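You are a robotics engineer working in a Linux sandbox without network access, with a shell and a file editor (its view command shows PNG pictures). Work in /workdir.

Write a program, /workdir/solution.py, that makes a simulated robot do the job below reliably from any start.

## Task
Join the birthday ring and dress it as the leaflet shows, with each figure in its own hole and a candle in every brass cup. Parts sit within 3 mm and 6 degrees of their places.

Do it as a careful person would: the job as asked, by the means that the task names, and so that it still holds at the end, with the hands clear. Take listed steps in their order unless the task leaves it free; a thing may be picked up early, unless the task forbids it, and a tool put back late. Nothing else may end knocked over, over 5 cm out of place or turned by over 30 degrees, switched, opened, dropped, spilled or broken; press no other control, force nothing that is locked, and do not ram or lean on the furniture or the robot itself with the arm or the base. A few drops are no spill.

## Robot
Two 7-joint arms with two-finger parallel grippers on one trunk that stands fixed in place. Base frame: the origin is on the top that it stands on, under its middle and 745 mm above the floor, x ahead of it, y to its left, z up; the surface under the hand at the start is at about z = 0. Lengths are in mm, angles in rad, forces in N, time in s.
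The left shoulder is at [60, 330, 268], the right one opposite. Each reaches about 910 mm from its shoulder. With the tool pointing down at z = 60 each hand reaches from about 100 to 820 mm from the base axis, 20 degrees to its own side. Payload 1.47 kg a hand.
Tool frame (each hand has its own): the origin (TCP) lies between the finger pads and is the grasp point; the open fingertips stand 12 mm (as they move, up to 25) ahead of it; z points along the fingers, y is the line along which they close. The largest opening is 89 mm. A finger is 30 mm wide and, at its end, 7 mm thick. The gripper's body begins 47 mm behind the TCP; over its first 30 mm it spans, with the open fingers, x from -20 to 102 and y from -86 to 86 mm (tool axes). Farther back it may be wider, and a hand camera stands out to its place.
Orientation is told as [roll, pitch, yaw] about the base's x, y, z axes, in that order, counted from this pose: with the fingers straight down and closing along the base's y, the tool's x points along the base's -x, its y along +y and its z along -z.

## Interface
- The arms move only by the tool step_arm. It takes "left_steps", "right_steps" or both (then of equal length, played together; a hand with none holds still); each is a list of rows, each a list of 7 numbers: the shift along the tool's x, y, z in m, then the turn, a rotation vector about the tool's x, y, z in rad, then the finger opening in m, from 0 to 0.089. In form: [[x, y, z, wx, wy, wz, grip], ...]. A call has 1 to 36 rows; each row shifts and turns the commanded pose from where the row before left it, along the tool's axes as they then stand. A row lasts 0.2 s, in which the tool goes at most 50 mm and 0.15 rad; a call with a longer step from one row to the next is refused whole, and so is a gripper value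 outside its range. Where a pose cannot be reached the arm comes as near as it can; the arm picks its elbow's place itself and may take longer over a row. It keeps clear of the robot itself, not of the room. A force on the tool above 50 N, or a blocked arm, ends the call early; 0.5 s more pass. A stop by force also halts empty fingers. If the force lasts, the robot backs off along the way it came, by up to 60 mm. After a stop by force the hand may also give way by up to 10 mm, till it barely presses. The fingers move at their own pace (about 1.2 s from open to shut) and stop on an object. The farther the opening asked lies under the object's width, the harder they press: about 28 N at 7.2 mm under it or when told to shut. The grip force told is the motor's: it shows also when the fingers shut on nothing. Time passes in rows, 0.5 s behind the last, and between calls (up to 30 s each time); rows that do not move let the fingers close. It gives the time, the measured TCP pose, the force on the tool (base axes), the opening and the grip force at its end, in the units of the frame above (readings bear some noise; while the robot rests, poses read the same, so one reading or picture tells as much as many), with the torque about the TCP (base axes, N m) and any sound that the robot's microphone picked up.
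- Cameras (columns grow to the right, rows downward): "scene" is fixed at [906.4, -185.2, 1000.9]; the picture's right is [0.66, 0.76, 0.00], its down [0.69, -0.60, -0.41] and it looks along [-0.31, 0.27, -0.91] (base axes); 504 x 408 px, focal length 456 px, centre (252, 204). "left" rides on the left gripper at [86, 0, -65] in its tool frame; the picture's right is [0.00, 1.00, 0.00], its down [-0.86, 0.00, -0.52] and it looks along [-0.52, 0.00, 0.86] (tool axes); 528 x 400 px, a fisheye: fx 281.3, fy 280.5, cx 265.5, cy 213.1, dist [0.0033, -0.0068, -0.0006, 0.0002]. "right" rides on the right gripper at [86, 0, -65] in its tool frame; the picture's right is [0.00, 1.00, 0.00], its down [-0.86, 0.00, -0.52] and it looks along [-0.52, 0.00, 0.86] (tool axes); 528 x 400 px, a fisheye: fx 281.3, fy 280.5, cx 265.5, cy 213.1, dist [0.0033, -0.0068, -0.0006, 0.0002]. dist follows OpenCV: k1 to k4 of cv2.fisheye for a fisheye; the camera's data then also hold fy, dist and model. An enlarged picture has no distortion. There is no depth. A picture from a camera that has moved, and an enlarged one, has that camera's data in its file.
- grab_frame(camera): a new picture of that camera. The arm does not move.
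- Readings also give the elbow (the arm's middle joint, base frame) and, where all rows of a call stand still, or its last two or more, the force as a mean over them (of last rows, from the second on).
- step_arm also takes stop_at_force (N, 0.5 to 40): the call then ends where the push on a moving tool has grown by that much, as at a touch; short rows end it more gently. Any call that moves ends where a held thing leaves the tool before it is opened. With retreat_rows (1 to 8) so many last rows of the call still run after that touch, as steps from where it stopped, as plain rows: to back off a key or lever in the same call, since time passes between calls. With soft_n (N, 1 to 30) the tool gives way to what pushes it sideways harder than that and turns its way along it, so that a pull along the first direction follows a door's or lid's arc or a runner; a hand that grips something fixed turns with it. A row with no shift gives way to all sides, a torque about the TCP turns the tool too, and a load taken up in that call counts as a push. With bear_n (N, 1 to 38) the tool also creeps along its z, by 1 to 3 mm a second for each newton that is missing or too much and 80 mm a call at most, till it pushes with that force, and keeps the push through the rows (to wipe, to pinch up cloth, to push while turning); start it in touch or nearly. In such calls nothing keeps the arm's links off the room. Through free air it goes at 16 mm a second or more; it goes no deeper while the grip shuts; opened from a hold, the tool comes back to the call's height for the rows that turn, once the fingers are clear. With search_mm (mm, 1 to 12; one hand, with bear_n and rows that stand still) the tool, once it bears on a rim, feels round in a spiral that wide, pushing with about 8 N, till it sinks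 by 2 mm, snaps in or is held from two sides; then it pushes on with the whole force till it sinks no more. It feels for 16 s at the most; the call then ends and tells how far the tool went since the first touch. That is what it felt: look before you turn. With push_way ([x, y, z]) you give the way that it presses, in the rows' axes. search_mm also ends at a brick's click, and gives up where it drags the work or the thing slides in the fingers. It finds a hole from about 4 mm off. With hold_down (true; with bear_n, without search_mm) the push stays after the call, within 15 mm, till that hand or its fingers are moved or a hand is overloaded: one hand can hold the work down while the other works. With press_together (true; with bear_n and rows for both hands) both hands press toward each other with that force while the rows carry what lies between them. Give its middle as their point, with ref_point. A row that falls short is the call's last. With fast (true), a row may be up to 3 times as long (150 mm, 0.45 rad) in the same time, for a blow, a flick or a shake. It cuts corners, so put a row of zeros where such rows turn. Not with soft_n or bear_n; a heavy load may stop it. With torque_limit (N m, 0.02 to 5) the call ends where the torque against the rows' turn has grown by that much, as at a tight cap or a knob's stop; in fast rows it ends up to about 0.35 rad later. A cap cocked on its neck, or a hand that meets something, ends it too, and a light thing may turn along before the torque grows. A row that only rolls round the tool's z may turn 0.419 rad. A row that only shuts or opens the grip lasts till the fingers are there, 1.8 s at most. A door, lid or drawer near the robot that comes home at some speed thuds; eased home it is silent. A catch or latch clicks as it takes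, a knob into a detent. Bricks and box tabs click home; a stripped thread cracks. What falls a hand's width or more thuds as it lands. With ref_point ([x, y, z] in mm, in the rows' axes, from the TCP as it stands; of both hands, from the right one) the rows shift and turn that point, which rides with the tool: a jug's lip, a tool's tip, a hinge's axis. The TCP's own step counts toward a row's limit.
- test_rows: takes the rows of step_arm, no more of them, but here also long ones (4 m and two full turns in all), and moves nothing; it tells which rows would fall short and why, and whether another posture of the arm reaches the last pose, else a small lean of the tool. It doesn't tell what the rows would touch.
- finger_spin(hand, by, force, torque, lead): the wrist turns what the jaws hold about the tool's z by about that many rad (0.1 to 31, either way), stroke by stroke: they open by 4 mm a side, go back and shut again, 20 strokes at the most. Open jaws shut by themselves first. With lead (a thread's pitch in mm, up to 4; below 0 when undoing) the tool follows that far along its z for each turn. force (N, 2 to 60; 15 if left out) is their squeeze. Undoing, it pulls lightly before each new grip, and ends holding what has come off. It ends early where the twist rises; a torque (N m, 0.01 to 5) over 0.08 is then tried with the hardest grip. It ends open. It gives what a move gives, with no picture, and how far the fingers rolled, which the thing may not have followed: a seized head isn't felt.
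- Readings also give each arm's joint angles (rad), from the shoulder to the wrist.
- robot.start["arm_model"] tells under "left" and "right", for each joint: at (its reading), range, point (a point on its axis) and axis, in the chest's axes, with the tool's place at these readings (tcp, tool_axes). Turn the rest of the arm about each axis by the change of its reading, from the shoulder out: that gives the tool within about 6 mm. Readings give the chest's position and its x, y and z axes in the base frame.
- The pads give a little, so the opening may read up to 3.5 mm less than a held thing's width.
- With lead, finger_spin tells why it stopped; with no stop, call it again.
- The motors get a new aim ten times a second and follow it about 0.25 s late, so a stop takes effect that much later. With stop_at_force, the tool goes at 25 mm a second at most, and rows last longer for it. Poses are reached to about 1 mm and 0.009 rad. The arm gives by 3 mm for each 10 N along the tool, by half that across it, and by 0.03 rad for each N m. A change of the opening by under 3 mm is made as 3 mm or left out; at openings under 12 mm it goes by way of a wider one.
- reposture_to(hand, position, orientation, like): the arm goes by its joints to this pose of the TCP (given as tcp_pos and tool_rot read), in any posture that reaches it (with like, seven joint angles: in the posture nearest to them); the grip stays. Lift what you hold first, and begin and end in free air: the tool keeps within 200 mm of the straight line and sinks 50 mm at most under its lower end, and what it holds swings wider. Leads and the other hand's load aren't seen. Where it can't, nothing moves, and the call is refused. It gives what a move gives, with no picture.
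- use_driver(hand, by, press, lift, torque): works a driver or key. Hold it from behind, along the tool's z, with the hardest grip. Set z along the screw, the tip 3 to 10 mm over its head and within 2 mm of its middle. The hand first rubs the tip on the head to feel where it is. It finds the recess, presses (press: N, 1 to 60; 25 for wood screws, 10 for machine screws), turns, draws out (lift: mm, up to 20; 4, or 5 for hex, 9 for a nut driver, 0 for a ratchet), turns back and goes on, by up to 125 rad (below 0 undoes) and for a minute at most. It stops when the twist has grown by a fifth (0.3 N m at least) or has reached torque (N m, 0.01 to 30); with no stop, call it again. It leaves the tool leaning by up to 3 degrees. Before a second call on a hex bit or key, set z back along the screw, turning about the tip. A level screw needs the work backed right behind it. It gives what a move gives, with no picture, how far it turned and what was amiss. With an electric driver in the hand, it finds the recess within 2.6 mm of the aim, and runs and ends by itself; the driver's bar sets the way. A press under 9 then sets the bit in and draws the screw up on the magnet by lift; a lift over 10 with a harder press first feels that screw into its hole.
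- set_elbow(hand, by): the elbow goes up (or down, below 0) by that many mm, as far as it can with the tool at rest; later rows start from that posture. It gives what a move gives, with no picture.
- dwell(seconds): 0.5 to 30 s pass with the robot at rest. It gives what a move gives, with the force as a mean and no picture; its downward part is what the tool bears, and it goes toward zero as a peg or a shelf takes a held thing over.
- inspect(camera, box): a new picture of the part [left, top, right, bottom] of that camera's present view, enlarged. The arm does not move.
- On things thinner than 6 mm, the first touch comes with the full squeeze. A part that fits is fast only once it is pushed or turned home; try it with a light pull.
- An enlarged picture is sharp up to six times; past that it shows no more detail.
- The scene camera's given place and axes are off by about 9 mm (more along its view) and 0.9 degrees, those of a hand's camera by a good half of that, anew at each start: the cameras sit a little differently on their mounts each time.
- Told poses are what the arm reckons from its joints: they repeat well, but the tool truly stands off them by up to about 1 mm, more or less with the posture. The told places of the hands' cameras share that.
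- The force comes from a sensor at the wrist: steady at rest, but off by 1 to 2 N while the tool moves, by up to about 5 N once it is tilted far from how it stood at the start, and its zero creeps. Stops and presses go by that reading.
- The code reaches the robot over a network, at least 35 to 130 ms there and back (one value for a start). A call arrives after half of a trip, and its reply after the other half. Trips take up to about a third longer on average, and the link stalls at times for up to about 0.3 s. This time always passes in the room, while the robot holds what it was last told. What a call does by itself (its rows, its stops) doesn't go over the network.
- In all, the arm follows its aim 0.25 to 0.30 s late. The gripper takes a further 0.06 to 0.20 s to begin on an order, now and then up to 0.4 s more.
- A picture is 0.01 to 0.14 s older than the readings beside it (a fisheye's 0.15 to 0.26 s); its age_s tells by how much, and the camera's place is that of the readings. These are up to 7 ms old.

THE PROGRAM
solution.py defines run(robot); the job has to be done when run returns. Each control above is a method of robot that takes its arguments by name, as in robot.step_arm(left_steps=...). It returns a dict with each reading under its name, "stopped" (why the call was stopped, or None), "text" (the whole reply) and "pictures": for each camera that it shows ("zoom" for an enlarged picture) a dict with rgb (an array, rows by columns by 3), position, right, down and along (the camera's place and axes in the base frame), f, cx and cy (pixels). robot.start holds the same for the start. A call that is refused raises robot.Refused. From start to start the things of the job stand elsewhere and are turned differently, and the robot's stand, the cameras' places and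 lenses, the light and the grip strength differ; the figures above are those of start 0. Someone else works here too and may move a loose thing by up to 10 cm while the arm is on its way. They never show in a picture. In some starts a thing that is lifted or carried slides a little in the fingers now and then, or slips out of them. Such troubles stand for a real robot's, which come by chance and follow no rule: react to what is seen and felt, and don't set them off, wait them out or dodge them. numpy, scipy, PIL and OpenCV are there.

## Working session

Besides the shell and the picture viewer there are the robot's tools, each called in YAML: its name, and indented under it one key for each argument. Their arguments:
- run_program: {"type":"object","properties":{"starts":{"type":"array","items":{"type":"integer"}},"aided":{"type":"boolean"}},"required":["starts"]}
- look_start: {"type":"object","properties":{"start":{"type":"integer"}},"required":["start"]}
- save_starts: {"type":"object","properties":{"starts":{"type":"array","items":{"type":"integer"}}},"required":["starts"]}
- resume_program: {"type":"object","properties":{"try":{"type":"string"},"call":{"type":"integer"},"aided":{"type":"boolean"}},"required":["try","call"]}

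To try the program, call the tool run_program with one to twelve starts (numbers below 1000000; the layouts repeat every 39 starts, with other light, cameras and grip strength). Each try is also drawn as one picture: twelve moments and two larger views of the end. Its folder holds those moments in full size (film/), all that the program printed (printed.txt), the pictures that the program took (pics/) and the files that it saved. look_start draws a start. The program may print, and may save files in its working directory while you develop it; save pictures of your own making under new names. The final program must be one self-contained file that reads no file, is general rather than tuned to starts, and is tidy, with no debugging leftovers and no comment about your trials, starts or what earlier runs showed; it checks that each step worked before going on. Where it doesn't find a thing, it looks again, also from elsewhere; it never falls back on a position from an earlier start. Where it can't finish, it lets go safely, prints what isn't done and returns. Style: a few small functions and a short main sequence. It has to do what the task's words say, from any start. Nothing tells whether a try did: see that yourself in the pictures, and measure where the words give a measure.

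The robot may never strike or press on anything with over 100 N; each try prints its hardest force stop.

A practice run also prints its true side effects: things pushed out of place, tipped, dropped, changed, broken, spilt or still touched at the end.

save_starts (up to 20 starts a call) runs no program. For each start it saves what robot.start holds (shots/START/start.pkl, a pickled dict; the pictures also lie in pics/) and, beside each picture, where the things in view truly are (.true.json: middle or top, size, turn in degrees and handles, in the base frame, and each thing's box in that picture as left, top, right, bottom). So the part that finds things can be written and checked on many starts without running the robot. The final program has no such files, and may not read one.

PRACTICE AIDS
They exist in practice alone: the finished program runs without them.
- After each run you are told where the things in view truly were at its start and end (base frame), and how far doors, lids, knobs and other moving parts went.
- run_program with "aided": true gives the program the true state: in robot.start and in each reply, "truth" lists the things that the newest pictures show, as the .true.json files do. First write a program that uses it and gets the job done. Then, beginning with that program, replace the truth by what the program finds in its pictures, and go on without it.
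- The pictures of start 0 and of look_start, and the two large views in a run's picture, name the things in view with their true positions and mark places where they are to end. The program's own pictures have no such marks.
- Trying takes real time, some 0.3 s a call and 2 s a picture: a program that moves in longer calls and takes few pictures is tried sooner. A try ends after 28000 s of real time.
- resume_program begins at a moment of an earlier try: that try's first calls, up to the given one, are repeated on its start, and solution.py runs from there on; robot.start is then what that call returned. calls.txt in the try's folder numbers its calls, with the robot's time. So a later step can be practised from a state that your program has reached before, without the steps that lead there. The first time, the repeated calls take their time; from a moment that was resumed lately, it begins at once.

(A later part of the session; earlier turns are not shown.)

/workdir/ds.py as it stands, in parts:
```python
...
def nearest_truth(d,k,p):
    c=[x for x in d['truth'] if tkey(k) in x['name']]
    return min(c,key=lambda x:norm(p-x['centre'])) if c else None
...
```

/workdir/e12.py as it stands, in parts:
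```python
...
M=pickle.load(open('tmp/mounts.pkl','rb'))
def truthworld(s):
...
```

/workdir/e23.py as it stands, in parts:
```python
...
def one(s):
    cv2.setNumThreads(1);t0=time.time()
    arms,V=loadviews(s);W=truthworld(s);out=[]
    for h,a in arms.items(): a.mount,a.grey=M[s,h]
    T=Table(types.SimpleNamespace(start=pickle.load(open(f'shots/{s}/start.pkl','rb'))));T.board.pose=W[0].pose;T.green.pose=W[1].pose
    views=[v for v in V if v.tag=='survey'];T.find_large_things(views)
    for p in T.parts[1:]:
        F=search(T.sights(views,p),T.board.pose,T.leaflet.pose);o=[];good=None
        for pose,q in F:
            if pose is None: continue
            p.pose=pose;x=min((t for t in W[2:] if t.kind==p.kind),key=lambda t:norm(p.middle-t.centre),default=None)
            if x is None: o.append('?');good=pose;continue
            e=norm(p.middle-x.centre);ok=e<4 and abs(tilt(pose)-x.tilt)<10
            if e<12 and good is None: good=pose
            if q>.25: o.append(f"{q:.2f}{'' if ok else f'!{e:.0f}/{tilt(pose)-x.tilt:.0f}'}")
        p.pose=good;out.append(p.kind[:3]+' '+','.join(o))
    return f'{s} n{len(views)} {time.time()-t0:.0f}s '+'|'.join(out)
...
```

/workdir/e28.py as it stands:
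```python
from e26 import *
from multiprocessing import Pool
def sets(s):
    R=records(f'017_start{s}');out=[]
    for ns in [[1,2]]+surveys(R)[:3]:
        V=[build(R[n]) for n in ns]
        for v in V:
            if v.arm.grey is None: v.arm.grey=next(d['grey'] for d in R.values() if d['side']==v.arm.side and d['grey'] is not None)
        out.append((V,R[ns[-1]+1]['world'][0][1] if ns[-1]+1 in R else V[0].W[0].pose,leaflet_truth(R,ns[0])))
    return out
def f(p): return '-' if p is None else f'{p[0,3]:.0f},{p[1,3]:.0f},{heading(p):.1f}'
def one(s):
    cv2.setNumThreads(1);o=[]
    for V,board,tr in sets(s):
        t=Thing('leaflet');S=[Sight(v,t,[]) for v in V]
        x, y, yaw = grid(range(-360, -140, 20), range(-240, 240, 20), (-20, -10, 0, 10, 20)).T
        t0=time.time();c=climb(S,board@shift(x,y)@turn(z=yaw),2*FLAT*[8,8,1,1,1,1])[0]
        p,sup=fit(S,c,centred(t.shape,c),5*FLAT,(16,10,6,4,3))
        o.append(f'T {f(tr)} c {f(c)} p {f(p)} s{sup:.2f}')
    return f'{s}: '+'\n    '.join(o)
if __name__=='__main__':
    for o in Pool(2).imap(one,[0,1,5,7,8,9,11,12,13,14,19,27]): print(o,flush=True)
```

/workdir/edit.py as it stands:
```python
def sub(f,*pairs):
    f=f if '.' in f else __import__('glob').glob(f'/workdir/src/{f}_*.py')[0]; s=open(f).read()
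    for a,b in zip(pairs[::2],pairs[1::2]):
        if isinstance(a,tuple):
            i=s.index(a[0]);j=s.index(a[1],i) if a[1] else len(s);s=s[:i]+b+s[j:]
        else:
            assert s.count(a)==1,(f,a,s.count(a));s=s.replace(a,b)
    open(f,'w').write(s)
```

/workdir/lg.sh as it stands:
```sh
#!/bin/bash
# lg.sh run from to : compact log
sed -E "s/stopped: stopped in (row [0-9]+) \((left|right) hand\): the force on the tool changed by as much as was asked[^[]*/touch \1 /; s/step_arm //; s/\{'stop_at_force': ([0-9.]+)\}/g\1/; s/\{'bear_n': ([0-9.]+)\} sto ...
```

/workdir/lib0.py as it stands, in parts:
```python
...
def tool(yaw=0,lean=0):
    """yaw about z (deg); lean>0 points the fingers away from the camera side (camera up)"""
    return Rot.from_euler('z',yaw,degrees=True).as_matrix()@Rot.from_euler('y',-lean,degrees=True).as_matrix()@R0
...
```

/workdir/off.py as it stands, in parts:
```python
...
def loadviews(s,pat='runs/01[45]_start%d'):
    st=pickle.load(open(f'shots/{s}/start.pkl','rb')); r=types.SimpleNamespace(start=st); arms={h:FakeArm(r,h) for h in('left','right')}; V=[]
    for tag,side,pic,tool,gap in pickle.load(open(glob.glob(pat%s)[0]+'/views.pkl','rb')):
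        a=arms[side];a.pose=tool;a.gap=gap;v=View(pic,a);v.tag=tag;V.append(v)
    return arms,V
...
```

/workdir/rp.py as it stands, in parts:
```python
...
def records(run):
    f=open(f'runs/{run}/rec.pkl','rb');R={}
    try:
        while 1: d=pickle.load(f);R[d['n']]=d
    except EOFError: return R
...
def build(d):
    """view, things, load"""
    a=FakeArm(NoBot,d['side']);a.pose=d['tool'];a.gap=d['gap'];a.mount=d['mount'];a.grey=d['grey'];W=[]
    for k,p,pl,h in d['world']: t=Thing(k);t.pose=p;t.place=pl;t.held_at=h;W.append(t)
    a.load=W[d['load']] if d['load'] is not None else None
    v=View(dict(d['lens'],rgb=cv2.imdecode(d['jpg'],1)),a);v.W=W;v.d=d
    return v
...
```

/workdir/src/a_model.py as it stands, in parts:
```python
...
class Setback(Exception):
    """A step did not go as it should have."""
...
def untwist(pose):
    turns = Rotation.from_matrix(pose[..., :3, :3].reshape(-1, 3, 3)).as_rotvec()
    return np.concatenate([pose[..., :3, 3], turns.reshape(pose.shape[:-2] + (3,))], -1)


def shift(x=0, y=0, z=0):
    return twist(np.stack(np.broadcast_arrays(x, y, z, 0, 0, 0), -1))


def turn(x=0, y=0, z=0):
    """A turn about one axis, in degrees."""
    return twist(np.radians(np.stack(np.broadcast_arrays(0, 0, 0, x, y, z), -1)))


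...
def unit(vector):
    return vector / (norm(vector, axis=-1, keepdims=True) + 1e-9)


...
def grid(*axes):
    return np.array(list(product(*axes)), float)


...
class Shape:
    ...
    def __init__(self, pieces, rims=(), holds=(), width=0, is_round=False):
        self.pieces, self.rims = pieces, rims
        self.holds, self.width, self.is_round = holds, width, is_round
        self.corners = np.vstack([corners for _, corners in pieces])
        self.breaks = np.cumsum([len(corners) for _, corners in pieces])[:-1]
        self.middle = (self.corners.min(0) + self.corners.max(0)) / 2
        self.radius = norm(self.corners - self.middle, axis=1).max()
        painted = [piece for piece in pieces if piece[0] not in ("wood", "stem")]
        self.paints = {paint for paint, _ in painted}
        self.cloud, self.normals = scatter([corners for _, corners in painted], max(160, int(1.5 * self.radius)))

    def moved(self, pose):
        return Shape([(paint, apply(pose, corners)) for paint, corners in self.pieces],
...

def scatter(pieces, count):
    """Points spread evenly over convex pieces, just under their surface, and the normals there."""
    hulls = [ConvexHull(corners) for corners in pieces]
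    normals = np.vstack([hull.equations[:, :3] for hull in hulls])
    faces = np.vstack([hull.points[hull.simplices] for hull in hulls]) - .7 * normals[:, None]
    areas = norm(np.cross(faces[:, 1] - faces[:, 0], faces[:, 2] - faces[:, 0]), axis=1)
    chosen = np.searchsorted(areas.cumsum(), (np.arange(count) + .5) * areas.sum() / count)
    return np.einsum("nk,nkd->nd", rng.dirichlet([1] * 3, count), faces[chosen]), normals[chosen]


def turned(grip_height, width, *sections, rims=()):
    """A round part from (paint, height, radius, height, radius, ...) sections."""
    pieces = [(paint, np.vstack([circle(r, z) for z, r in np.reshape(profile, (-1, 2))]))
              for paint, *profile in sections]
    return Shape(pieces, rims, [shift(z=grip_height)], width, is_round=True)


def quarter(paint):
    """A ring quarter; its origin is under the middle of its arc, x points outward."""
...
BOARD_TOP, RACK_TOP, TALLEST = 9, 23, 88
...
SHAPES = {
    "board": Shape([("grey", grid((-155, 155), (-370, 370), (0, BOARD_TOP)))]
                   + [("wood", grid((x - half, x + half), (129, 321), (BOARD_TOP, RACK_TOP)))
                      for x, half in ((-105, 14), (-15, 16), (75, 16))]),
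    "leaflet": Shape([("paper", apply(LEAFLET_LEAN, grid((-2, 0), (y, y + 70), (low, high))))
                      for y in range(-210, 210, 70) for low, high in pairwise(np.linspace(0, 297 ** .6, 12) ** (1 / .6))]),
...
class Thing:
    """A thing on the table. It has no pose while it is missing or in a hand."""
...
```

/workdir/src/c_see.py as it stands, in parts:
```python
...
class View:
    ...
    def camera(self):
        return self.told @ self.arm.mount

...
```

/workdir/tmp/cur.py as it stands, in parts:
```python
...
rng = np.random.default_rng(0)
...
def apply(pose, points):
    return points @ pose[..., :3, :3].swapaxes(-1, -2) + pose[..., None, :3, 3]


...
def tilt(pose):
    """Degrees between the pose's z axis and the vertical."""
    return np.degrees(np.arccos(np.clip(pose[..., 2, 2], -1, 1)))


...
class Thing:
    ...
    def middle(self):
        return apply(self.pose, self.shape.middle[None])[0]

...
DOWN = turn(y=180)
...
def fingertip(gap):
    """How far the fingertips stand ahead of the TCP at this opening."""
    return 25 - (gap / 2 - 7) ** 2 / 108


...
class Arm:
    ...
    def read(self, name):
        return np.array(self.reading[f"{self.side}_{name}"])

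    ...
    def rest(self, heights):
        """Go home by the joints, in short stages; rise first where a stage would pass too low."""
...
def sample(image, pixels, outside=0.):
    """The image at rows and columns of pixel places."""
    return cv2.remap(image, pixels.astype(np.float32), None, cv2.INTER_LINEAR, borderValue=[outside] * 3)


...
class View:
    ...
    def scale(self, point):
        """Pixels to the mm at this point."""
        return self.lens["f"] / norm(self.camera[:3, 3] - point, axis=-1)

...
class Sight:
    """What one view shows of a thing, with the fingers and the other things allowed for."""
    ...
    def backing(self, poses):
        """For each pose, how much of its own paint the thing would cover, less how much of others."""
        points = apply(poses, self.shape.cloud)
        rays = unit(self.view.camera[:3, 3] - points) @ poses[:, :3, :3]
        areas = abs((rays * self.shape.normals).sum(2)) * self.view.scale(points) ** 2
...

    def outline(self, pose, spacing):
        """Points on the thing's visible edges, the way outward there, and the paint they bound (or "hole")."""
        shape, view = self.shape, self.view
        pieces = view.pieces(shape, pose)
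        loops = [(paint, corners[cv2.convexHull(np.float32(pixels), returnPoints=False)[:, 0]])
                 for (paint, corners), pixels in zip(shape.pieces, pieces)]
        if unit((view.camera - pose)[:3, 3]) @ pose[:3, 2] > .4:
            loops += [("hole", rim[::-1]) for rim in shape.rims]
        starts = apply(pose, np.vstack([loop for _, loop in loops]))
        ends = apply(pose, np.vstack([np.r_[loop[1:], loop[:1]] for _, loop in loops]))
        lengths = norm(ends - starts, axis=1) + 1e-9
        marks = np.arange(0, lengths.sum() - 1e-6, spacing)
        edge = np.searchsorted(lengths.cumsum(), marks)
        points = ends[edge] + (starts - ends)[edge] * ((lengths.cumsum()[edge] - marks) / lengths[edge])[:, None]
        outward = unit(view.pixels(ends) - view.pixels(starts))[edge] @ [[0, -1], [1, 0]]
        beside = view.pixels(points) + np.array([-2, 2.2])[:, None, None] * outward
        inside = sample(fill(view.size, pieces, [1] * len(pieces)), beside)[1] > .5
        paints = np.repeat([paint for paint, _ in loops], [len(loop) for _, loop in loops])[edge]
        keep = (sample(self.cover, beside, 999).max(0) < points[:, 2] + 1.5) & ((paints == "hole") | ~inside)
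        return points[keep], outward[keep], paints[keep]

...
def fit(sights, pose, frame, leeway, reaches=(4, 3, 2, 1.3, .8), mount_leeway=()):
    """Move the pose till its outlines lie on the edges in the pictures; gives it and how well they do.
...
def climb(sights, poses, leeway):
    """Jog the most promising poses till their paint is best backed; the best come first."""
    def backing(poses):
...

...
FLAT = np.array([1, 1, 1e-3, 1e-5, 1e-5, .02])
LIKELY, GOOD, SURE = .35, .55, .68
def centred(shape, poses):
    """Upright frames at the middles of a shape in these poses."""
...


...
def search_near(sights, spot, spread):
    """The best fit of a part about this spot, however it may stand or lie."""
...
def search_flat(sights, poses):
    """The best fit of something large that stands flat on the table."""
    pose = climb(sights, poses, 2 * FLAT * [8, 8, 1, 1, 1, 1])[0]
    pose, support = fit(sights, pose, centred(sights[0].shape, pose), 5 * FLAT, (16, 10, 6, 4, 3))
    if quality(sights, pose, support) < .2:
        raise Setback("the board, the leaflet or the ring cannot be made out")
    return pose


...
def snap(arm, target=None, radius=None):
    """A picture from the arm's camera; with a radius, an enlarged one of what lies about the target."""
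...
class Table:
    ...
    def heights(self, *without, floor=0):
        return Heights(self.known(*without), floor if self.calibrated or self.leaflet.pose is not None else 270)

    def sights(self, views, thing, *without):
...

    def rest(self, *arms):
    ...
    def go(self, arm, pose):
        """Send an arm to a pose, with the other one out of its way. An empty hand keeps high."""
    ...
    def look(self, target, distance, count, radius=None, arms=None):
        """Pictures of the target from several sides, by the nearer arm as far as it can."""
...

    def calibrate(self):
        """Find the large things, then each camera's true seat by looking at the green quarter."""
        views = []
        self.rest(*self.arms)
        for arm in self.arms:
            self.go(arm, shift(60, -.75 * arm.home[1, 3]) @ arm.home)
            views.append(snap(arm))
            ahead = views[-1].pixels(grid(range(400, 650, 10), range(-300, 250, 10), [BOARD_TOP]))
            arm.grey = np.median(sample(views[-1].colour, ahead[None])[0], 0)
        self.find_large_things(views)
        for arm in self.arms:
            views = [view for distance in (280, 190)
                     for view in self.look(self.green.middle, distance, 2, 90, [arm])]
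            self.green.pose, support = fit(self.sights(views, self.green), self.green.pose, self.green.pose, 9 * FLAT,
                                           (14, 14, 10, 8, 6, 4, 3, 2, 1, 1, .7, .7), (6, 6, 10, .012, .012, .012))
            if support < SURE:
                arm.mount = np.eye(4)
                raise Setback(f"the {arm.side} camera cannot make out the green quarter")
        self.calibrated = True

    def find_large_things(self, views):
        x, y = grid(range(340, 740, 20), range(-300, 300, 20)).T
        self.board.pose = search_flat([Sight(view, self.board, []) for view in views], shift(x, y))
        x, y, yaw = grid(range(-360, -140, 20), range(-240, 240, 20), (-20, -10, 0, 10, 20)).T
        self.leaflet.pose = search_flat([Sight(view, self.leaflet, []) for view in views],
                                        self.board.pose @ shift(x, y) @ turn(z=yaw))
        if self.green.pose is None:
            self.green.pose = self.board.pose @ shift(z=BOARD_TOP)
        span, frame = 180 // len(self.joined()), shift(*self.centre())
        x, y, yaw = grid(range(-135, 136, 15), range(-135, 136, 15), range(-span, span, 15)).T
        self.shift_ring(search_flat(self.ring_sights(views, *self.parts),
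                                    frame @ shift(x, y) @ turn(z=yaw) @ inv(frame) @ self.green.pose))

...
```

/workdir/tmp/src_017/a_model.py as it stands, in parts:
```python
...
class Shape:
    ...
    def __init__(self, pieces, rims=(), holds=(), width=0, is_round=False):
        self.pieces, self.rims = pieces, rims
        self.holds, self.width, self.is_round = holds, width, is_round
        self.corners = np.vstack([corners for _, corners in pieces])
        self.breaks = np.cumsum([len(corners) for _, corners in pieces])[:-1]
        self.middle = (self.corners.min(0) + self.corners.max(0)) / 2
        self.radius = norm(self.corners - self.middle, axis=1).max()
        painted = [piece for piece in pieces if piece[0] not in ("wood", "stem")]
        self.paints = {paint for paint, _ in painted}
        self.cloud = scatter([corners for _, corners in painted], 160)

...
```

```bash
cd /workdir && export OMP_NUM_THREADS=1 && cat > e29.py <<'E'
"""success rate of search_near on hard close views; argv: variant code file"""
from e12 import *
import cur
from multiprocessing import Pool
def cases():
    for s in (1,7,19,27,4,13,26,38):
        arms,V=loadviews(s);W=truthworld(s)
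        for h,a in arms.items(): a.mount,a.grey=M[s,h]
        for tag in sorted({v.tag for v in V if v.tag.startswith('close')}):
            P=np.array(tag.split()[1:],float);C=[v for v in V if v.tag==tag]
            for t in W[2:]:
                if t.kind!='leaflet' and norm((t.middle-P)[:2])<55 and (t.kind=='cup' or t.tilt>30): yield s,t,C,[o for o in W if o is not t and o.ok]
def one(i):
    cv2.setNumThreads(1);s,t,C,O=CS[i];S=[Sight(v,t,O) for v in C];ok=0;n=10;t0=time.time()
    for k in range(n):
        cur.rng=np.random.default_rng(k)
        pose,q=search_near(S,np.array(t.centre)+cur.rng.normal(0,2,3),6)
        ok+=norm(apply(pose,t.shape.middle[None])[0]-t.centre)<4.5 and abs(tilt(pose)-t.tilt)<6
    return f'{s}{t.kind[:3]}{t.tilt}:{ok}'
if __name__=='__main__':
    CS=list(cases())
    for code in sys.argv[1:]:
        exec(code,cur.__dict__);search_near=cur.search_near;t0=time.time()
        print(*Pool(2).map(one,range(len(CS)),1),f'{time.time()-t0:.0f}s',flush=True)
E
python e29.py "pass" "
def backing(self, poses):
    points = apply(poses, self.shape.cloud)
    pixels = self.view.pixels(points)
    spread = (pixels - pixels.mean(1, keepdims=True)) / self.view.scale(points.mean(1))[:, None, None]
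    area = np.sqrt(abs(np.linalg.det(spread.swapaxes(1, 2) @ spread))) / len(self.shape.cloud)
    return area * (sample(self.evidence, pixels, self.UNSEEN).mean(1) - self.UNSEEN)
Sight.backing=backing"
```

```text
1cup63:3 7cup7:10 7fir100:10 7cup63:1 19aco84:9 19cup7:10 19cup109:1 27fir100:10 27cup0:10 27gno59:10 4cup8:10 4gno112:10 13fir50:9 26gno70:10 26gno70:10 38gno94:10 38cup7:10 102s
1cup63:10 7cup7:10 7fir100:10 7cup63:10 19aco84:10 19cup7:10 19cup109:10 27fir100:10 27cup0:10 27gno59:10 4cup8:10 4gno112:10 13fir50:10 26gno70:10 26gno70:10 38gno94:10 38cup7:10 94s
```

```bash
cd /workdir && export OMP_NUM_THREADS=1 && python - <<'E'
from edit import sub
old=open('tmp/src_017/a_model.py').read()
sub('a',"self.cloud, self.normals = scatter(","self.cloud = scatter(",
("def scatter(","def turned("),old[old.index("def scatter("):old.index("def turned(")])
sub('c',("    def backing(self, poses):","    def outline("),'''    def backing(self, poses):
        """For each pose, how much of its own paint the thing would cover, less how much of others."""
        points = apply(poses, self.shape.cloud)
        pixels, scales = self.view.pixels(points), self.view.scale(points)
        gains = sample(self.evidence, pixels, self.UNSEEN) - self.UNSEEN
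        if not self.shape.is_round:
            return (gains * scales ** 2).mean(1)
        spread = (pixels - pixels.mean(1, keepdims=True)) / scales[..., None]
        return gains.mean(1) * np.sqrt(abs(np.linalg.det(spread.swapaxes(1, 2) @ spread)))

''')
E
cat > e28d.py <<'E'
from e28 import *
import cur
def one(s):
    cv2.setNumThreads(1);o=[];SS=sets(s);V,board,tr=SS[0];W=SS[1][0]
    for cal in (0,1):
        if cal:
            for v in V: v.arm.mount=next(w.arm.mount for w in W if w.arm.side==v.arm.side)
        for k in range(2):
            t=Thing('leaflet');S=[Sight(v,t,[]) for v in V]
            x, y, yaw = grid(range(-360, -140, 20), range(-240, 240, 20), (-20, -10, 0, 10, 20)).T
            c=climb(S,board@shift(x,y)@turn(z=yaw),2*FLAT*[8,8,1,1,1,1])[0]
            p,sup=fit(S,c,centred(t.shape,c),EVAL[0]*FLAT,EVAL[1])
            e=lambda p:f(p) if tr is None else f(inv(tr)@p)
            o.append(f'{e(c)} > {e(p)} s{sup:.2f}')
    p,sup=fit([Sight(v,t,[]) for v in W+V],p,centred(t.shape,p),5*FLAT,(8,6,4,3))
    return f'{s}: '+' | '.join(o)+f' || {e(p)} {sup:.2f}'
EVAL=eval(sys.argv[1])
if __name__=='__main__':
    for o in Pool(2).imap(one,[0,1,5,7,8,9,11,12,13,14,19,27]): print(o,flush=True)
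E
python e28d.py "5,(16,10,6,4,3)"; python e29.py pass
```

```text
0: -2,-20,2.7 > -7,-0,2.8 s0.32 | -3,-21,2.1 > -7,-0,2.8 s0.32 | -14,-10,8.3 > -1,-2,-0.4 s0.78 | -15,-10,8.4 > -1,-2,-0.4 s0.78 || -3,-1,-0.1 0.46
1: -13,-2,10.0 > 1,3,-0.0 s0.72 | -12,-3,10.2 > 1,3,0.0 s0.71 | -18,-5,11.3 > -12,4,2.4 s0.29 | -19,-5,11.0 > -12,4,2.3 s0.29 || -4,1,-0.3 0.38
5: 10,8,0.9 > -4,1,-0.7 s0.44 | 9,8,1.0 > -4,1,-0.7 s0.44 | 12,-12,0.8 > -2,-0,-0.0 s0.73 | 12,-12,0.8 > -2,-0,-0.0 s0.73 || -2,-0,-0.0 0.43
7: 7,-12,0.7 > -8,-0,0.2 s0.72 | 8,-12,0.7 > -8,-0,0.2 s0.72 | 11,12,2.0 > -3,-1,0.2 s0.66 | 11,-9,2.2 > -3,-1,0.2 s0.66 || -2,-1,-0.0 0.51
8: -3,-9,-7.3 > 3,-1,-0.3 s0.54 | -3,-7,-7.2 > 3,-1,-0.3 s0.54 | 12,4,1.3 > -2,-1,-0.5 s0.71 | 12,4,1.8 > -2,-1,-0.5 s0.71 || -2,-0,-0.3 0.46
9: 394,23,3.9 > 391,8,1.3 s0.47 | 391,22,3.3 > 391,8,1.3 s0.47 | 423,35,12.6 > 423,26,10.9 s0.23 | 422,36,13.1 > 423,26,10.9 s0.23 || 423,23,10.5 0.15
11: 16,-4,-3.7 > 11,-15,-4.6 s0.24 | 17,-4,-3.7 > 11,-15,-4.6 s0.24 | 28,-0,1.9 > 9,-7,-0.9 s0.69 | 27,0,1.9 > 9,-7,-0.9 s0.69 || -2,-0,0.0 0.51
12: -16,-12,9.8 > -2,-2,-0.4 s0.54 | -17,-12,10.2 > -2,-2,-0.4 s0.53 | -17,-7,9.4 > -4,-2,-0.0 s0.63 | -18,-9,8.4 > -4,-2,-0.0 s0.63 || -3,-0,-0.2 0.35
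13: 7,-18,5.8 > 13,-18,-4.1 s0.44 | 6,-17,6.0 > 13,-18,-4.0 s0.44 | -4,-19,4.2 > 9,-14,-3.8 s0.58 | -2,-18,4.8 > 9,-14,-3.8 s0.59 || 3,-10,-1.3 0.22
14: -3,-36,-4.8 > -9,-17,-0.7 s0.44 | -4,-36,-5.0 > -9,-17,-0.7 s0.44 | 1,-42,-6.1 > -2,-18,-0.3 s0.43 | 1,-41,-5.9 > -1,-2,-0.3 s0.73 || -2,-2,-0.3 0.53
19: 3,-11,3.3 > -12,3,0.9 s0.47 | 4,-11,4.2 > -12,4,1.0 s0.46 | -15,-6,6.4 > -4,3,0.0 s0.72 | -16,-6,6.4 > -4,3,0.0 s0.72 || -3,2,-0.0 0.47
27: -9,-2,-5.1 > 2,2,0.5 s0.54 | -9,-3,-5.4 > 2,2,0.5 s0.54 | 10,5,2.7 > -2,-0,0.1 s0.67 | 10,4,2.1 > -2,-0,0.1 s0.67 || -1,1,0.4 0.42
1cup63:10 7cup7:10 7fir100:10 7cup63:10 19aco84:10 19cup7:10 19cup109:10 27fir100:10 27cup0:10 27gno59:10 4cup8:10 4gno112:10 13fir50:10 26gno70:10 26gno70:10 38gno94:10 38cup7:10 86s
```

```bash
cd /workdir && export OMP_NUM_THREADS=1 && python - <<'E'
from edit import sub
sub('a',"""max(160, int(1.5 * self.radius)))
""","""max(160, int(1.5 * self.radius)))
        self.flat_side = np.linalg.eigh(np.cov(self.cloud.T))[1][:, 0]
""")
sub('c',"""            return (gains * scales ** 2).mean(1)
""","""            facing = unit(self.view.camera[:3, 3] - points) @ poses[:, :3, :3] @ self.shape.flat_side
            return (gains * abs(facing) * scales ** 2).mean(1)
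""")
E
python e28d.py "5,(16,10,6,4,3)"; python e28d.py "10,(16,16,10,10,6,4,3)"
```

```text
0: -4,-19,2.9 > -8,-1,2.7 s0.32 | -3,-20,2.1 > -7,-0,2.8 s0.32 | -15,-10,8.5 > -1,-2,-0.4 s0.78 | -15,-10,8.4 > -1,-2,-0.4 s0.78 || -3,-1,-0.1 0.46
1: -10,-5,7.2 > 1,3,-0.0 s0.72 | -8,-2,8.9 > 1,3,-0.0 s0.72 | 13,3,1.5 > -5,0,-0.2 s0.69 | 13,3,1.9 > -5,0,-0.2 s0.69 || -4,1,-0.3 0.38
5: 10,7,0.3 > -4,1,-0.7 s0.44 | 8,-16,2.1 > -7,-6,0.4 s0.42 | 12,-12,0.8 > -2,-0,-0.0 s0.73 | 12,-12,0.8 > -2,-0,-0.0 s0.73 || -2,-0,-0.0 0.43
7: -15,38,-12.8 > -7,57,-10.8 s0.14 | 9,-13,0.1 > -8,-0,0.2 s0.72 | 11,-9,2.2 > -3,-1,0.2 s0.66 | 11,-9,2.3 > -3,-1,0.1 s0.66 || -2,-1,-0.0 0.50
8: -2,-8,-7.0 > 3,-1,-0.3 s0.54 | -3,-7,-7.2 > 3,-1,-0.3 s0.54 | -11,-9,5.9 > -2,-1,-0.5 s0.71 | -12,-10,6.1 > -8,2,1.6 s0.32 || -2,-0,-0.3 0.46
9: 394,22,3.9 > 391,8,1.3 s0.47 | 394,23,3.7 > 391,8,1.3 s0.47 | 384,53,-7.8 > 389,77,-4.5 s0.17 | 383,53,-7.5 > 388,80,-3.7 s0.19 || 389,87,0.1 0.26
11: 17,-4,-3.6 > 11,-15,-4.6 s0.24 | 20,-6,-3.3 > 12,-16,-4.9 s0.25 | 28,-0,1.5 > 9,-7,-0.8 s0.69 | 27,-1,1.1 > 9,-7,-0.9 s0.69 || -2,-0,0.0 0.51
12: -16,-11,10.5 > -2,-2,-0.4 s0.54 | -16,-12,9.9 > -2,-2,-0.3 s0.53 | -17,-8,9.1 > -4,-2,-0.0 s0.63 | -17,-9,8.7 > -4,-2,-0.0 s0.63 || -3,-0,-0.2 0.35
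13: 7,-17,5.8 > 13,-18,-4.1 s0.45 | 7,-17,5.7 > 13,-18,-4.1 s0.45 | -5,-20,3.4 > 9,-14,-3.8 s0.59 | -4,-21,3.4 > 9,-14,-3.8 s0.58 || 3,-10,-1.3 0.22
14: -3,-36,-4.9 > -9,-17,-0.7 s0.44 | -5,-36,-4.9 > -9,-17,-0.7 s0.44 | -12,-9,5.9 > -1,-1,-0.3 s0.73 | -13,-9,6.2 > -1,-1,-0.3 s0.72 || -2,-2,-0.3 0.53
19: 4,-11,4.6 > -12,4,1.0 s0.46 | 4,-11,3.9 > -12,4,1.0 s0.47 | -15,-6,6.4 > -4,3,0.0 s0.72 | -16,-6,6.5 > -4,3,0.0 s0.72 || -3,2,-0.0 0.47
27: -10,-3,-5.4 > 2,2,0.5 s0.53 | -9,-3,-5.4 > 2,2,0.5 s0.54 | 11,4,1.8 > -2,-0,0.1 s0.68 | 10,5,2.6 > -2,-0,0.1 s0.67 || -1,1,0.4 0.42
0: -4,-19,2.9 > -8,-1,2.7 s0.31 | -3,-20,2.1 > -8,-1,2.7 s0.32 | -15,-10,8.5 > -1,-2,-0.4 s0.78 | -15,-10,8.4 > -1,-2,-0.4 s0.78 || -3,-1,-0.1 0.46
1: -10,-5,7.2 > 1,3,-0.0 s0.72 | -8,-2,8.9 > 1,3,-0.0 s0.72 | 13,3,1.5 > -5,0,-0.1 s0.69 | 13,3,1.9 > -5,0,-0.2 s0.69 || -4,1,-0.3 0.38
5: 10,7,0.3 > -4,1,-0.7 s0.43 | 8,-16,2.1 > -7,-6,0.4 s0.42 | 12,-12,0.8 > -2,-0,-0.0 s0.73 | 12,-12,0.8 > -2,-0,-0.0 s0.73 || -2,-0,-0.0 0.44
7: -15,38,-12.8 > -1,67,-9.2 s0.17 | 9,-13,0.1 > -8,-0,0.2 s0.72 | 11,-9,2.2 > -3,-1,0.1 s0.66 | 11,-9,2.3 > -3,-1,0.2 s0.65 || -2,-1,-0.0 0.50
8: -2,-8,-7.0 > 3,-1,-0.3 s0.54 | -3,-7,-7.2 > 3,-1,-0.3 s0.54 | -11,-9,5.9 > -2,-1,-0.5 s0.71 | -12,-10,6.1 > -2,-1,-0.5 s0.71 || -2,-0,-0.3 0.46
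9: 394,22,3.9 > 391,8,1.3 s0.48 | 394,23,3.7 > 391,8,1.3 s0.48 | 384,53,-7.8 > 388,85,-3.7 s0.18 | 383,53,-7.5 > 387,85,-3.7 s0.18 || 389,90,-0.3 0.24
11: 17,-4,-3.6 > 4,-13,-2.6 s0.35 | 20,-6,-3.3 > 4,-13,-2.7 s0.34 | 28,-0,1.5 > 9,-7,-0.8 s0.69 | 27,-1,1.1 > 9,-7,-0.8 s0.69 || -2,-0,0.0 0.51
12: -16,-11,10.5 > -2,-2,-0.4 s0.54 | -16,-12,9.9 > -2,-2,-0.4 s0.54 | -17,-8,9.1 > -4,-2,0.0 s0.63 | -17,-9,8.7 > -4,-2,-0.0 s0.62 || -3,-0,-0.2 0.35
13: 7,-17,5.8 > 14,-18,-4.2 s0.44 | 7,-17,5.7 > 14,-18,-4.2 s0.44 | -5,-20,3.4 > 10,-14,-3.8 s0.59 | -4,-21,3.4 > 10,-14,-3.8 s0.59 || 4,-10,-1.6 0.21
14: -3,-36,-4.9 > -9,-17,-0.6 s0.44 | -5,-36,-4.9 > -9,-17,-0.6 s0.44 | -12,-9,5.9 > -1,-1,-0.3 s0.72 | -13,-9,6.2 > -1,-1,-0.3 s0.72 || -2,-2,-0.3 0.53
19: 4,-11,4.6 > -12,3,0.9 s0.47 | 4,-11,3.9 > -12,3,0.9 s0.46 | -15,-6,6.4 > -4,3,0.0 s0.72 | -16,-6,6.5 > -4,3,0.0 s0.72 || -3,2,-0.0 0.47
27: -10,-3,-5.4 > 2,2,0.5 s0.54 | -9,-3,-5.4 > 2,2,0.5 s0.54 | 11,4,1.8 > -2,-0,0.1 s0.68 | 10,5,2.6 > -2,-0,0.1 s0.67 || -1,1,0.4 0.42
```

```bash
cd /workdir && export OMP_NUM_THREADS=1 && python - <<'E'
from edit import sub
sub('a',"""max(160, int(1.5 * self.radius)))
        self.flat_side = np.linalg.eigh(np.cov(self.cloud.T))[1][:, 0]
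""","""160 if self.radius < 100 else 2400)
""")
sub('c',"""            facing = unit(self.view.camera[:3, 3] - points) @ poses[:, :3, :3] @ self.shape.flat_side
            return (gains * abs(facing) * scales ** 2).mean(1)
""","""            return (gains * scales ** 2).mean(1)
""")
E
time python e28d.py "10,(16,16,10,10,6,4,3)"
```

```text
0: -10,-0,3.8 > -8,-1,2.8 s0.31 | -10,-1,3.3 > -8,-1,2.7 s0.31 | 2,5,2.1 > -1,-2,-0.4 s0.78 | 4,4,1.8 > -1,-2,-0.4 s0.78 || -3,-1,-0.1 0.46
1: -2,4,-0.5 > 1,3,-0.0 s0.72 | -1,3,-0.4 > 1,3,-0.0 s0.72 | 0,8,2.8 > -5,0,-0.2 s0.69 | -0,9,3.2 > -5,0,-0.2 s0.69 || -4,1,-0.3 0.38
5: -7,-7,-0.0 > -7,-6,0.4 s0.42 | -6,-7,-0.3 > -7,-6,0.4 s0.42 | 1,4,1.5 > -2,-0,-0.0 s0.73 | 1,4,1.5 > -2,-0,-0.0 s0.73 || -2,-0,-0.0 0.44
7: -4,3,2.0 > -8,-0,0.2 s0.71 | -5,2,1.6 > -8,-0,0.2 s0.71 | 2,4,2.1 > -3,-1,0.2 s0.65 | 1,4,2.2 > -3,-1,0.2 s0.66 || -2,-1,-0.0 0.51
8: 1,-6,-1.6 > 3,-1,-0.3 s0.54 | 2,-5,-1.6 > 3,-1,-0.3 s0.54 | -1,1,0.3 > -2,-1,-0.5 s0.71 | -1,1,0.4 > -2,-1,-0.5 s0.71 || -2,-0,-0.3 0.46
9: 390,8,2.3 > 391,8,1.3 s0.47 | 390,8,2.2 > 391,8,1.3 s0.47 | 393,14,2.1 > 391,11,0.9 s0.71 | 393,15,2.2 > 391,11,0.9 s0.71 || 392,12,0.9 0.50
11: 16,-12,-3.9 > 4,-13,-2.5 s0.35 | 16,-12,-3.9 > 4,-13,-2.5 s0.35 | 12,-0,1.5 > 9,-7,-0.9 s0.69 | 11,0,1.7 > 9,-7,-0.8 s0.69 || -2,-0,0.0 0.51
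12: -1,-0,2.7 > -2,-2,-0.4 s0.54 | -4,-2,2.6 > -2,-2,-0.4 s0.54 | -2,2,1.3 > -4,-2,0.0 s0.62 | -3,2,1.0 > -4,-2,0.0 s0.62 || -3,-0,-0.2 0.35
13: 11,-17,-1.8 > 14,-18,-4.2 s0.44 | 11,-17,-1.5 > 14,-18,-4.2 s0.44 | 6,-7,1.6 > 10,-14,-3.8 s0.59 | 5,-8,1.3 > 10,-14,-3.8 s0.59 || 4,-10,-1.6 0.21
14: -8,-2,0.4 > -9,-3,0.1 s0.47 | -8,-2,0.7 > -9,-3,0.1 s0.47 | -0,3,0.3 > -1,-1,-0.3 s0.72 | 1,1,-0.1 > -1,-1,-0.3 s0.72 || -2,-2,-0.3 0.53
19: -8,8,2.8 > -12,3,0.9 s0.47 | -9,8,3.0 > -12,3,0.9 s0.46 | -3,4,0.4 > -4,3,0.0 s0.72 | -4,4,0.5 > -4,3,0.0 s0.72 || -3,2,-0.0 0.47
27: 7,6,2.9 > 2,2,0.5 s0.54 | 6,5,2.7 > 2,2,0.5 s0.54 | -1,5,1.8 > -2,-0,0.1 s0.68 | -0,4,1.6 > -2,-0,0.1 s0.67 || -1,1,0.4 0.42
real	2m16.021s
user	4m4.651s
sys	0m19.325s
```

```bash
cd /workdir && export OMP_NUM_THREADS=1 && python - <<'E'
from edit import sub
sub('d',"5 * FLAT, (16, 10, 6, 4, 3))","10 * FLAT, (16, 16, 10, 10, 6, 4, 3))")
sub('e',("    def calibrate(self):","        if self.green.pose is None:"),'''    def calibrate(self):
        """Find each camera's true seat by looking at the green quarter."""
        self.find_large_things()
        for arm in self.arms:
            views = [view for distance in (280, 190)
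                     for view in self.look(self.green.middle, distance, 2, 90, [arm])]
            self.green.pose, support = fit(self.sights(views, self.green), self.green.pose, self.green.pose, 9 * FLAT,
                                           (14, 14, 10, 8, 6, 4, 3, 2, 1, 1, .7, .7), (6, 6, 10, .012, .012, .012))
            if support < SURE:
                arm.mount = np.eye(4)
                raise Setback(f"the {arm.side} camera cannot make out the green quarter")
        self.calibrated = True

    def find_large_things(self):
        """Find the board, the leaflet and the ring from high above."""
        views = []
        self.rest(*self.arms)
        for arm in self.arms:
            self.go(arm, shift(rng.uniform(590, 620), .25 * arm.home[1, 3], 340) @ turn(z=180) @ DOWN)
            views.append(snap(arm))
            if not self.calibrated:
                ahead = views[-1].pixels(grid(range(400, 650, 10), range(-300, 250, 10), [BOARD_TOP]))
                arm.grey = np.median(sample(views[-1].colour, ahead[None])[0], 0)
        x, y = grid(range(340, 740, 20), range(-300, 300, 20)).T
        self.board.pose = search_flat([Sight(view, self.board, []) for view in views], shift(x, y))
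        x, y, yaw = grid(range(-360, -140, 20), range(-240, 240, 20), (-20, -10, 0, 10, 20)).T
        self.leaflet.pose = search_flat([Sight(view, self.leaflet, []) for view in views],
                                        self.board.pose @ shift(x, y) @ turn(z=yaw))
''',
'''        views = []
        for y in (-330''','''        self.find_large_things()
        views = []
        for y in (-330''',
'''        self.find_large_things(views)
''','',
"floor if self.calibrated or self.leaflet.pose is not None else 270","270 if self.leaflet.pose is None else floor")
sub('e23.py',"T.find_large_things(views)","T.leaflet.pose=search_flat([Sight(v,T.leaflet,[]) for v in V[:2]],T.board.pose@shift(*grid(range(-360,-140,20),range(-240,240,20)).T))")
E
cat > e30.py <<'E'
from ds import *
def carries(run):
    R=records(run);out=[];prev=None
    for n,d in R.items():
        if 'take' in d['why']: prev=None
        if 'see_load' in d['why']:
            if prev is None: prev=[];out.append(prev)
            prev.append(d)
    return out
def all_carries(runs): return [(r,c) for r in runs for c in carries(r)]
RUNS=[f'017_start{s}' for s in (0,1,5,7,8,9,11,12,13,14,19,27)]
if __name__=='__main__':
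  for run,c in all_carries(RUNS):
    h0=c[0]['world'][c[0]['load']][3];k=c[0]['world'][c[0]['load']][0];sh=SHAPES[k];o=[]
    if k not in sys.argv[1:]: continue
    for d in c[:1]+c[1:][-1:]:
        v=build(d);S=[Sight(v,v.load,[])];pads=v.tool@shift(z=fingertip(sh.width)-7);p0=v.tool@h0;x=nearest_truth(d,k,apply(p0,sh.middle[None])[0])
        a,sa=fit(S,p0,pads,[.1,.3,.1,.003,.002,.01],(2,1.3,.8,.5));b,sb=fit(S,p0,pads,[2,.3,2,.01,.1,.02],(6,4,3,2,1.3,.8,.5))
        ch=lambda p:','.join(f'{u:.1f}' for u in (untwist(inv(pads)@p@inv(p0)@pads)*[1,1,1,57,57,57])[[0,2,4]])
        er=lambda p:'?' if x is None else ','.join(f'{u:.1f}' for u in (v.tool[:3,:3].T@(apply(p,sh.middle[None])[0]-x['centre']))[[0,2]])+f'/{tilt(p)-x["tilt"]:.0f}'
        o.append(f'[{ch(a)} s{sa:.2f} e{er(a)}|{ch(b)} s{sb:.2f} e{er(b)}]')
    print(run[9:],c[0]['n'],k[:3],f'phi{np.degrees(np.arctan2(h0[0,2],-h0[2,2])):.0f}',len(c),*o)
E
python e30.py toadstool fir acorn gnome
```

```text
0 33 fir phi-0 1 [0.0,0.0,0.0 s0.49 e1.1,-0.5/-1|0.9,-0.3,-0.3 s0.63 e2.0,-0.8/-1]
0 103 toa phi50 5 [0.0,0.0,-0.0 s0.47 e0.3,0.1/-1|3.1,-0.7,2.5 s0.76 e3.8,-0.5/2] [0.0,0.0,-0.0 s0.52 e0.6,-0.1/-1|2.4,-0.5,3.2 s0.65 e3.4,-0.4/-4]
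0 132 toa phi-50 1 [0.0,-0.0,0.0 s0.60 e-0.9,-0.7/-0|1.7,-1.1,-0.5 s0.68 e0.6,-1.7/-0]
0 141 fir phi-0 2 [-0.0,-0.0,-0.0 s0.51 e1.3,-1.4/0|-0.6,0.3,-0.9 s0.58 e0.9,-1.1/1] [-0.0,-0.0,-0.0 s0.45 e1.3,-1.0/0|-1.1,0.8,0.3 s0.49 e0.2,-0.2/1]
0 152 aco phi-0 1 [0.0,0.0,0.0 s0.56 e-1.7,0.0/-1|1.0,-0.4,0.0 s0.72 e-0.7,-0.4/-1]
0 161 gno phi-0 1 [-0.0,-0.0,-0.0 s0.50 e0.2,0.1/0|-0.0,-1.3,0.1 s0.77 e0.2,-1.2/1]
1 167 toa phi-0 1 [-0.0,-0.0,0.0 s0.60 e-0.1,-1.5/0|0.5,-0.8,1.3 s0.71 e0.6,-2.4/1]
1 179 fir phi-0 1 [0.0,0.0,-0.0 s0.41 e-1.2,-1.0/-1|1.2,-0.3,-0.6 s0.62 e0.0,-1.3/-0]
1 188 aco phi-0 1 [-0.0,-0.0,-0.0 s0.47 e-0.1,-0.0/0|-0.4,-0.4,0.0 s0.67 e-0.5,-0.4/0]
1 200 gno phi-0 5 [-0.0,0.0,-0.0 s0.29 e-0.3,0.9/0|-1.5,-0.7,-0.0 s0.37 e-1.8,0.3/2] [-0.0,-0.0,0.0 s0.40 e0.0,1.6/0|-1.1,0.4,1.0 s0.42 e-1.3,2.0/1]
1 229 gno phi70 1 [0.0,0.0,-0.0 s0.16 e2.2,-0.2/-1|-1.0,0.0,-1.9 s0.35 e1.3,0.0/2]
5 119 toa phi-0 1 [0.0,0.0,0.0 s0.66 e-0.7,-1.3/-1|-0.4,0.5,0.9 s0.75 e-1.0,-0.8/0]
5 128 fir phi-0 1 [0.0,0.0,0.0 s0.55 e-0.1,-0.9/0|1.0,-0.6,-1.1 s0.63 e0.9,-1.5/1]
5 137 aco phi-0 1 [0.0,0.0,-0.0 s0.65 e-0.2,-1.1/-1|0.0,0.2,-0.8 s0.72 e-0.3,-0.8/-0]
5 146 gno phi-0 1 [-0.0,0.0,-0.0 s0.38 e1.3,0.1/0|-0.8,-1.4,-1.0 s0.66 e0.7,-1.3/1]
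7 33 fir phi-100 1 [0.0,0.0,-0.0 s0.52 e-0.4,-0.9/-0|1.6,-0.9,0.3 s0.85 e1.1,-1.9/0]
7 138 toa phi-0 1 [0.0,0.0,-0.0 s0.41 e-1.4,-1.3/0|1.2,1.8,1.2 s0.74 e-0.0,0.5/2]
7 147 fir phi-50 1 [-0.0,-0.0,-0.0 s0.57 e0.7,-0.9/-1|0.0,-0.7,0.1 s0.70 e0.8,-1.5/-1]
7 156 aco phi-0 1 [0.0,0.0,0.0 s0.51 e-1.4,-0.1/-1|0.1,0.5,0.1 s0.65 e-1.3,0.4/-1]
7 165 gno phi-0 2 [0.0,0.0,0.0 s0.44 e-1.5,-0.6/-1|1.5,-0.1,0.5 s0.65 e-0.1,-0.7/0] [0.0,0.0,0.0 s0.50 e-1.7,0.2/1|-0.0,-0.3,-1.5 s0.56 e-1.4,-0.1/2]
11 36 fir phi-0 1 [0.0,0.0,0.0 s0.29 e-0.4,-1.4/0|0.9,0.4,-1.1 s0.63 e0.6,-1.0/2]
11 109 toa phi-0 2 [0.0,0.0,0.0 s0.48 e0.4,-1.3/0|-0.1,1.2,0.7 s0.57 e0.4,-0.1/1] [0.0,0.0,0.0 s0.47 e0.6,-1.5/0|-0.2,1.0,0.9 s0.53 e0.5,-0.5/-1]
11 120 fir phi-0 1 [0.0,0.0,-0.0 s0.59 e0.5,-0.6/0|0.5,-0.2,-0.9 s0.64 e1.1,-0.8/1]
11 129 aco phi-0 1 [-0.0,-0.0,-0.0 s0.67 e-0.4,-0.0/0|0.2,-0.2,-0.1 s0.72 e-0.2,-0.2/0]
11 138 gno phi-0 1 [-0.0,-0.0,0.0 s0.67 e1.6,-0.3/0|-0.5,-0.1,-0.6 s0.73 e1.2,-0.4/1]
12 123 toa phi-0 1 [0.0,0.0,0.0 s0.50 e-0.1,-0.6/-1|0.9,-0.6,1.1 s0.66 e1.0,-1.2/-0]
12 132 fir phi-0 2 [0.0,0.0,0.0 s0.38 e-0.2,0.2/0|1.3,-0.5,-0.1 s0.61 e1.1,-0.3/0] [0.0,0.0,0.0 s0.33 e-0.7,-0.9/-1|1.4,-0.3,-0.4 s0.64 e0.7,-1.2/-1]
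12 143 aco phi-0 1 [-0.0,-0.0,-0.0 s0.63 e1.4,-1.0/0|-0.4,-0.1,-0.1 s0.72 e1.1,-1.1/0]
12 152 gno phi-0 5 [-0.0,-0.0,-0.0 s0.47 e0.1,1.7/-1|-0.1,-2.1,-0.8 s0.72 e0.2,-0.4/-0] [-0.0,0.0,-0.0 s0.46 e0.6,1.7/0|0.8,-2.0,-0.4 s0.68 e1.5,-0.3/-0]
13 118 toa phi-0 1 [-0.0,-0.0,0.0 s0.65 e0.7,-2.1/0|-0.4,1.1,1.4 s0.78 e0.5,-1.1/1]
13 127 fir phi-50 1 [0.0,0.0,0.0 s0.69 e0.2,0.6/-1|0.1,0.1,0.6 s0.74 e0.3,0.8/-0]
13 136 aco phi-0 1 [0.0,0.0,0.0 s0.69 e0.5,-0.6/0|0.5,-0.2,-0.1 s0.74 e1.0,-0.8/0]
13 145 gno phi-0 1 [-0.0,-0.0,0.0 s0.75 e1.6,-0.5/0|0.2,-0.4,0.1 s0.80 e1.8,-0.9/0]
14 106 toa phi-0 1 [0.0,0.0,0.0 s0.70 e-0.6,-1.8/0|-0.6,1.1,0.9 s0.76 e-1.1,-0.7/1]
14 115 fir phi-0 3 [0.0,0.0,-0.0 s0.55 e0.1,-0.4/0|0.6,-0.2,-1.0 s0.64 e0.7,-0.6/1] [0.0,0.0,-0.0 s0.62 e-0.1,-1.0/-0|0.7,-0.5,-1.1 s0.65 e0.6,-1.5/-1]
14 128 aco phi-0 1 [-0.0,-0.0,-0.0 s0.39 e0.4,0.4/-1|-0.9,-1.0,-0.3 s0.67 e-0.4,-0.6/-1]
14 137 gno phi-0 1 [-0.0,-0.0,0.0 s0.67 e-0.3,-0.5/0|0.7,-0.9,-0.2 s0.80 e0.4,-1.3/0]
19 69 fir phi-0 1 [0.0,0.0,-0.0 s0.24 e0.8,-1.7/0|1.9,0.7,-1.1 s0.64 e2.8,-1.0/1]
27 127 toa phi-0 1 [-0.0,-0.0,-0.0 s0.71 e1.9,-1.4/-1|-0.9,0.4,0.9 s0.77 e1.2,-1.0/0]
```

```bash
cd /workdir && W=150 ./lg.sh 017_start12 | grep -A32 "advance gnome" | head -36; W=150 ./lg.sh 017_start0 | grep -A22 -m1 "advance toadstool" | tail -18
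```

```text
 1291 c553 v147 == advance gnome blue
 1324 c564 v150 locate gnome [477.8,303.6,8.9] t0 h-63.6 q=0.92 [err [-0.2,0.6,-0.1] T0]
 1324 c564 v150 plan gnome 24 left cost 1.2 lean 0 phi 0 hold at [0,0,20.0] 1s
 1337 c571 v151 took gnome [0.2,-0.1,0,0,0,0] q=0.90 gap 25.9
 1341 c574 v152 load [0,0.5,-2.1,0.6,-0.7,0] s=0.73 gap 25.9 [err [-0.5,0.1,0.4] T1]
 1342 c576 v153 ring 1 [0,2.6,-0.1,0,0,-0.1] q=0.92
 1346 c579 v154 load [1.2,0.4,-0.2,0.1,-0.4,0] s=0.71 gap 25.9 [err [-1.4,1.5,1.1] T0]
 1347 c581 v155 ring 1 [0,-0.3,0.4,0,0,0] q=0.87
 1348 c582 v155 lined up [415.9,23.3,56.9] lean 1 [0.2,0.2,0.5,2.2,-0.2,0.7,-2.7]
 1351 c583 v155 g4 touch row 12 [415.7,22.6,68.0] [0.6,0.8,0.5] 25.9 
 1354 c584 v155 bear8 [415.9,22.7,66.9] [-2.4,3.1,8.8] 25.9 
 1358 c588 v156 load [0.2,-0.1,-0.1,-0.4,-0.2,-0.1] s=0.77 gap 25.9 [err [-1.4,1.5,1.0] T1]
 1359 c590 v157 ring 1 [0.1,-0.3,-0.2,0,0,0] q=0.83
 1360 c591 v157 lined up [416.3,23.0,56.6] lean 1 [0.2,0.3,0.5,2.2,-0.2,0.8,-2.7]
 1364 c592 v157 g4 touch row 13 [416.1,22.2,67.1] [0.6,0.6,0] 25.9 
 1366 c593 v157 bear8 [416.5,21.7,60.5] [0.7,0.6,0] 25.9 
 1370 c597 v158 load [0.1,0.2,-0.4,0,0,0.1] s=0.75 gap 25.9 [err [-1.9,1.4,1.3] T1]
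 1371 c599 v159 ring 1 [0.7,-0.9,-0.1,0,0,-0.3] q=0.80
 1372 c600 v159 lined up [417.3,22.1,56.1] lean 1 [0.2,0.3,0.5,2.2,-0.2,0.8,-2.7]
 1376 c601 v159 g4 touch row 13 [417.6,21.8,67.5] [0.3,0.7,0.3] 25.9 
 1378 c602 v159 bear8 [417.5,21.6,67.3] [-2.2,2.9,7.0] 25.9 
 1382 c606 v160 load [0.1,-0.1,0.2,-0.1,0,0] s=0.76 gap 25.9 [err [-1.8,1.8,0.9] T1]
 1383 c608 v161 ring 1 [0,-0.2,0,0,0,-0.1] q=0.81
 1384 c609 v161 lined up [417.5,22.0,56.3] lean 1 [0.2,0.3,0.5,2.2,-0.2,0.8,-2.7]
 1388 c610 v161 g4 touch row 17 [416.8,22.1,57.3] [0.7,0.4,0.5] 25.9 
 1419 c623 v164 ring 3 [0.2,-1.6,-0.1,0,0,0.5] q=0.83
 1419 c623 v164 fills True gnome blue [0.2,0,-0.4] t0 h0.0 q=0.88 [err [-0.9,-0.6,-0.4] T0]
 1419 c623 v164 == advance candle green
 1444 c633 v167 locate candle [370.0,94.6,10.1] t0 h-84.3 q=0.91 [err [0,0.6,0.6] T0]
 1444 c633 v167 plan candle 24 left cost 0.7 lean 0 phi 0 hold at [0,0,13.0] 0s
 1455 c640 v168 took candle [0,0.2,0,0,0,0] q=0.89 gap 12.9
 1458 c643 v169 load [0.8,0.4,0.4,-0.1,0,0] s=0.74 gap 12.6 [err [-0.5,1.3,1.3] T0]
 1459 c645 v170 ring 1 [0.4,2.4,0.3,0,0,-0.3] q=0.91
 921 c393 v104 ring 1 [0.3,1.6,0.5,0,0,0] q=0.93
 924 c396 v105 load [-0.2,-0.3,-0.2,0,0.6,-0.7] s=0.80 gap 37.3 [err [0.6,1.7,3.1] T3]
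 925 c398 v106 ring 1 [-0.1,-0.1,0,0,0,0] q=0.94
 926 c399 v106 lined up [415.7,-95.5,63.0] lean 47 [1.2,0.9,-0.1,1.2,-0.5,1.6,2.4]
 930 c400 v106 g4 touch row 12 [415.4,-95.6,77.1] [-0.1,-0.5,1.2] 37.3 
 933 c401 v106 bear8 [415.6,-95.9,77.0] [-0.7,0.5,7.9] 37.3 
 936 c405 v107 load [-0.1,0.1,0.1,0,0.3,0.3] s=0.81 gap 37.3 [err [0.8,2.4,2.9] T4]
 938 c407 v108 ring 1 [0.3,0,-0.2,0,0,0] q=0.94
 939 c408 v108 lined up [415.9,-95.5,63.0] lean 46 [1.2,0.9,-0.1,1.2,-0.5,1.6,2.4]
 942 c409 v108 g4 touch row 12 [415.8,-95.9,77.1] [-0.1,-0.5,0.9] 37.3 
 945 c410 v108 bear8 [416.3,-96.0,77.1] [-0.4,0.1,5.7] 37.3 
 949 c414 v109 load [0,0.1,-0.1,0,0.5,0.2] s=0.82 gap 37.3 [err [0.8,2.3,3.3] T4]
 950 c416 v110 ring 1 [0,0,-0.1,0,0,0] q=0.93
 951 c417 v110 lined up [415.9,-95.3,63.1] lean 46 [1.2,0.9,-0.2,1.2,-0.5,1.6,2.4]
 954 c418 v110 g4 touch row 12 [415.7,-95.2,77.1] [-0.2,-0.4,0.9] 37.3 
 957 c419 v110 bear8 [416.2,-95.5,76.9] [-0.8,0.5,8.1] 37.3 
 961 c423 v111 load [0.2,-0.1,-0.1,0,0.5,-0.2] s=0.80 gap 37.3 [err [0.6,2.3,3.7] T5]
 962 c425 v112 ring 1 [0,-0.1,0.2,0,0,0] q=0.94
```

```bash
cd /workdir && cat > solution.py <<'E'
import numpy as np
from scipy.spatial.transform import Rotation
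def run(robot):
    r=robot.start
    side='left' if r['left_finger_gap']<60 and r['left_gripper_force']>5 else 'right'
    R=Rotation.from_euler('xyz',r[side+'_tool_rot']).as_matrix()@np.diag([-1,1,-1])
    print(side,r['time'],r[side+'_tcp_pos'],r[side+'_force'])
    for k in range(2):
        r=robot.step_arm(**{side+'_steps':[[0]*7]*3},bear_n=9,search_mm=4,push_way=(-R[2]).tolist())
        print(r['time'],r[side+'_tcp_pos'],r[side+'_force'],r[side+'_finger_gap'],r['stopped']);print([l for l in r['text'].split('\n') if not l.startswith(('left_','right_','chest','time'))][:6])
E
```

```text
(no output)
```

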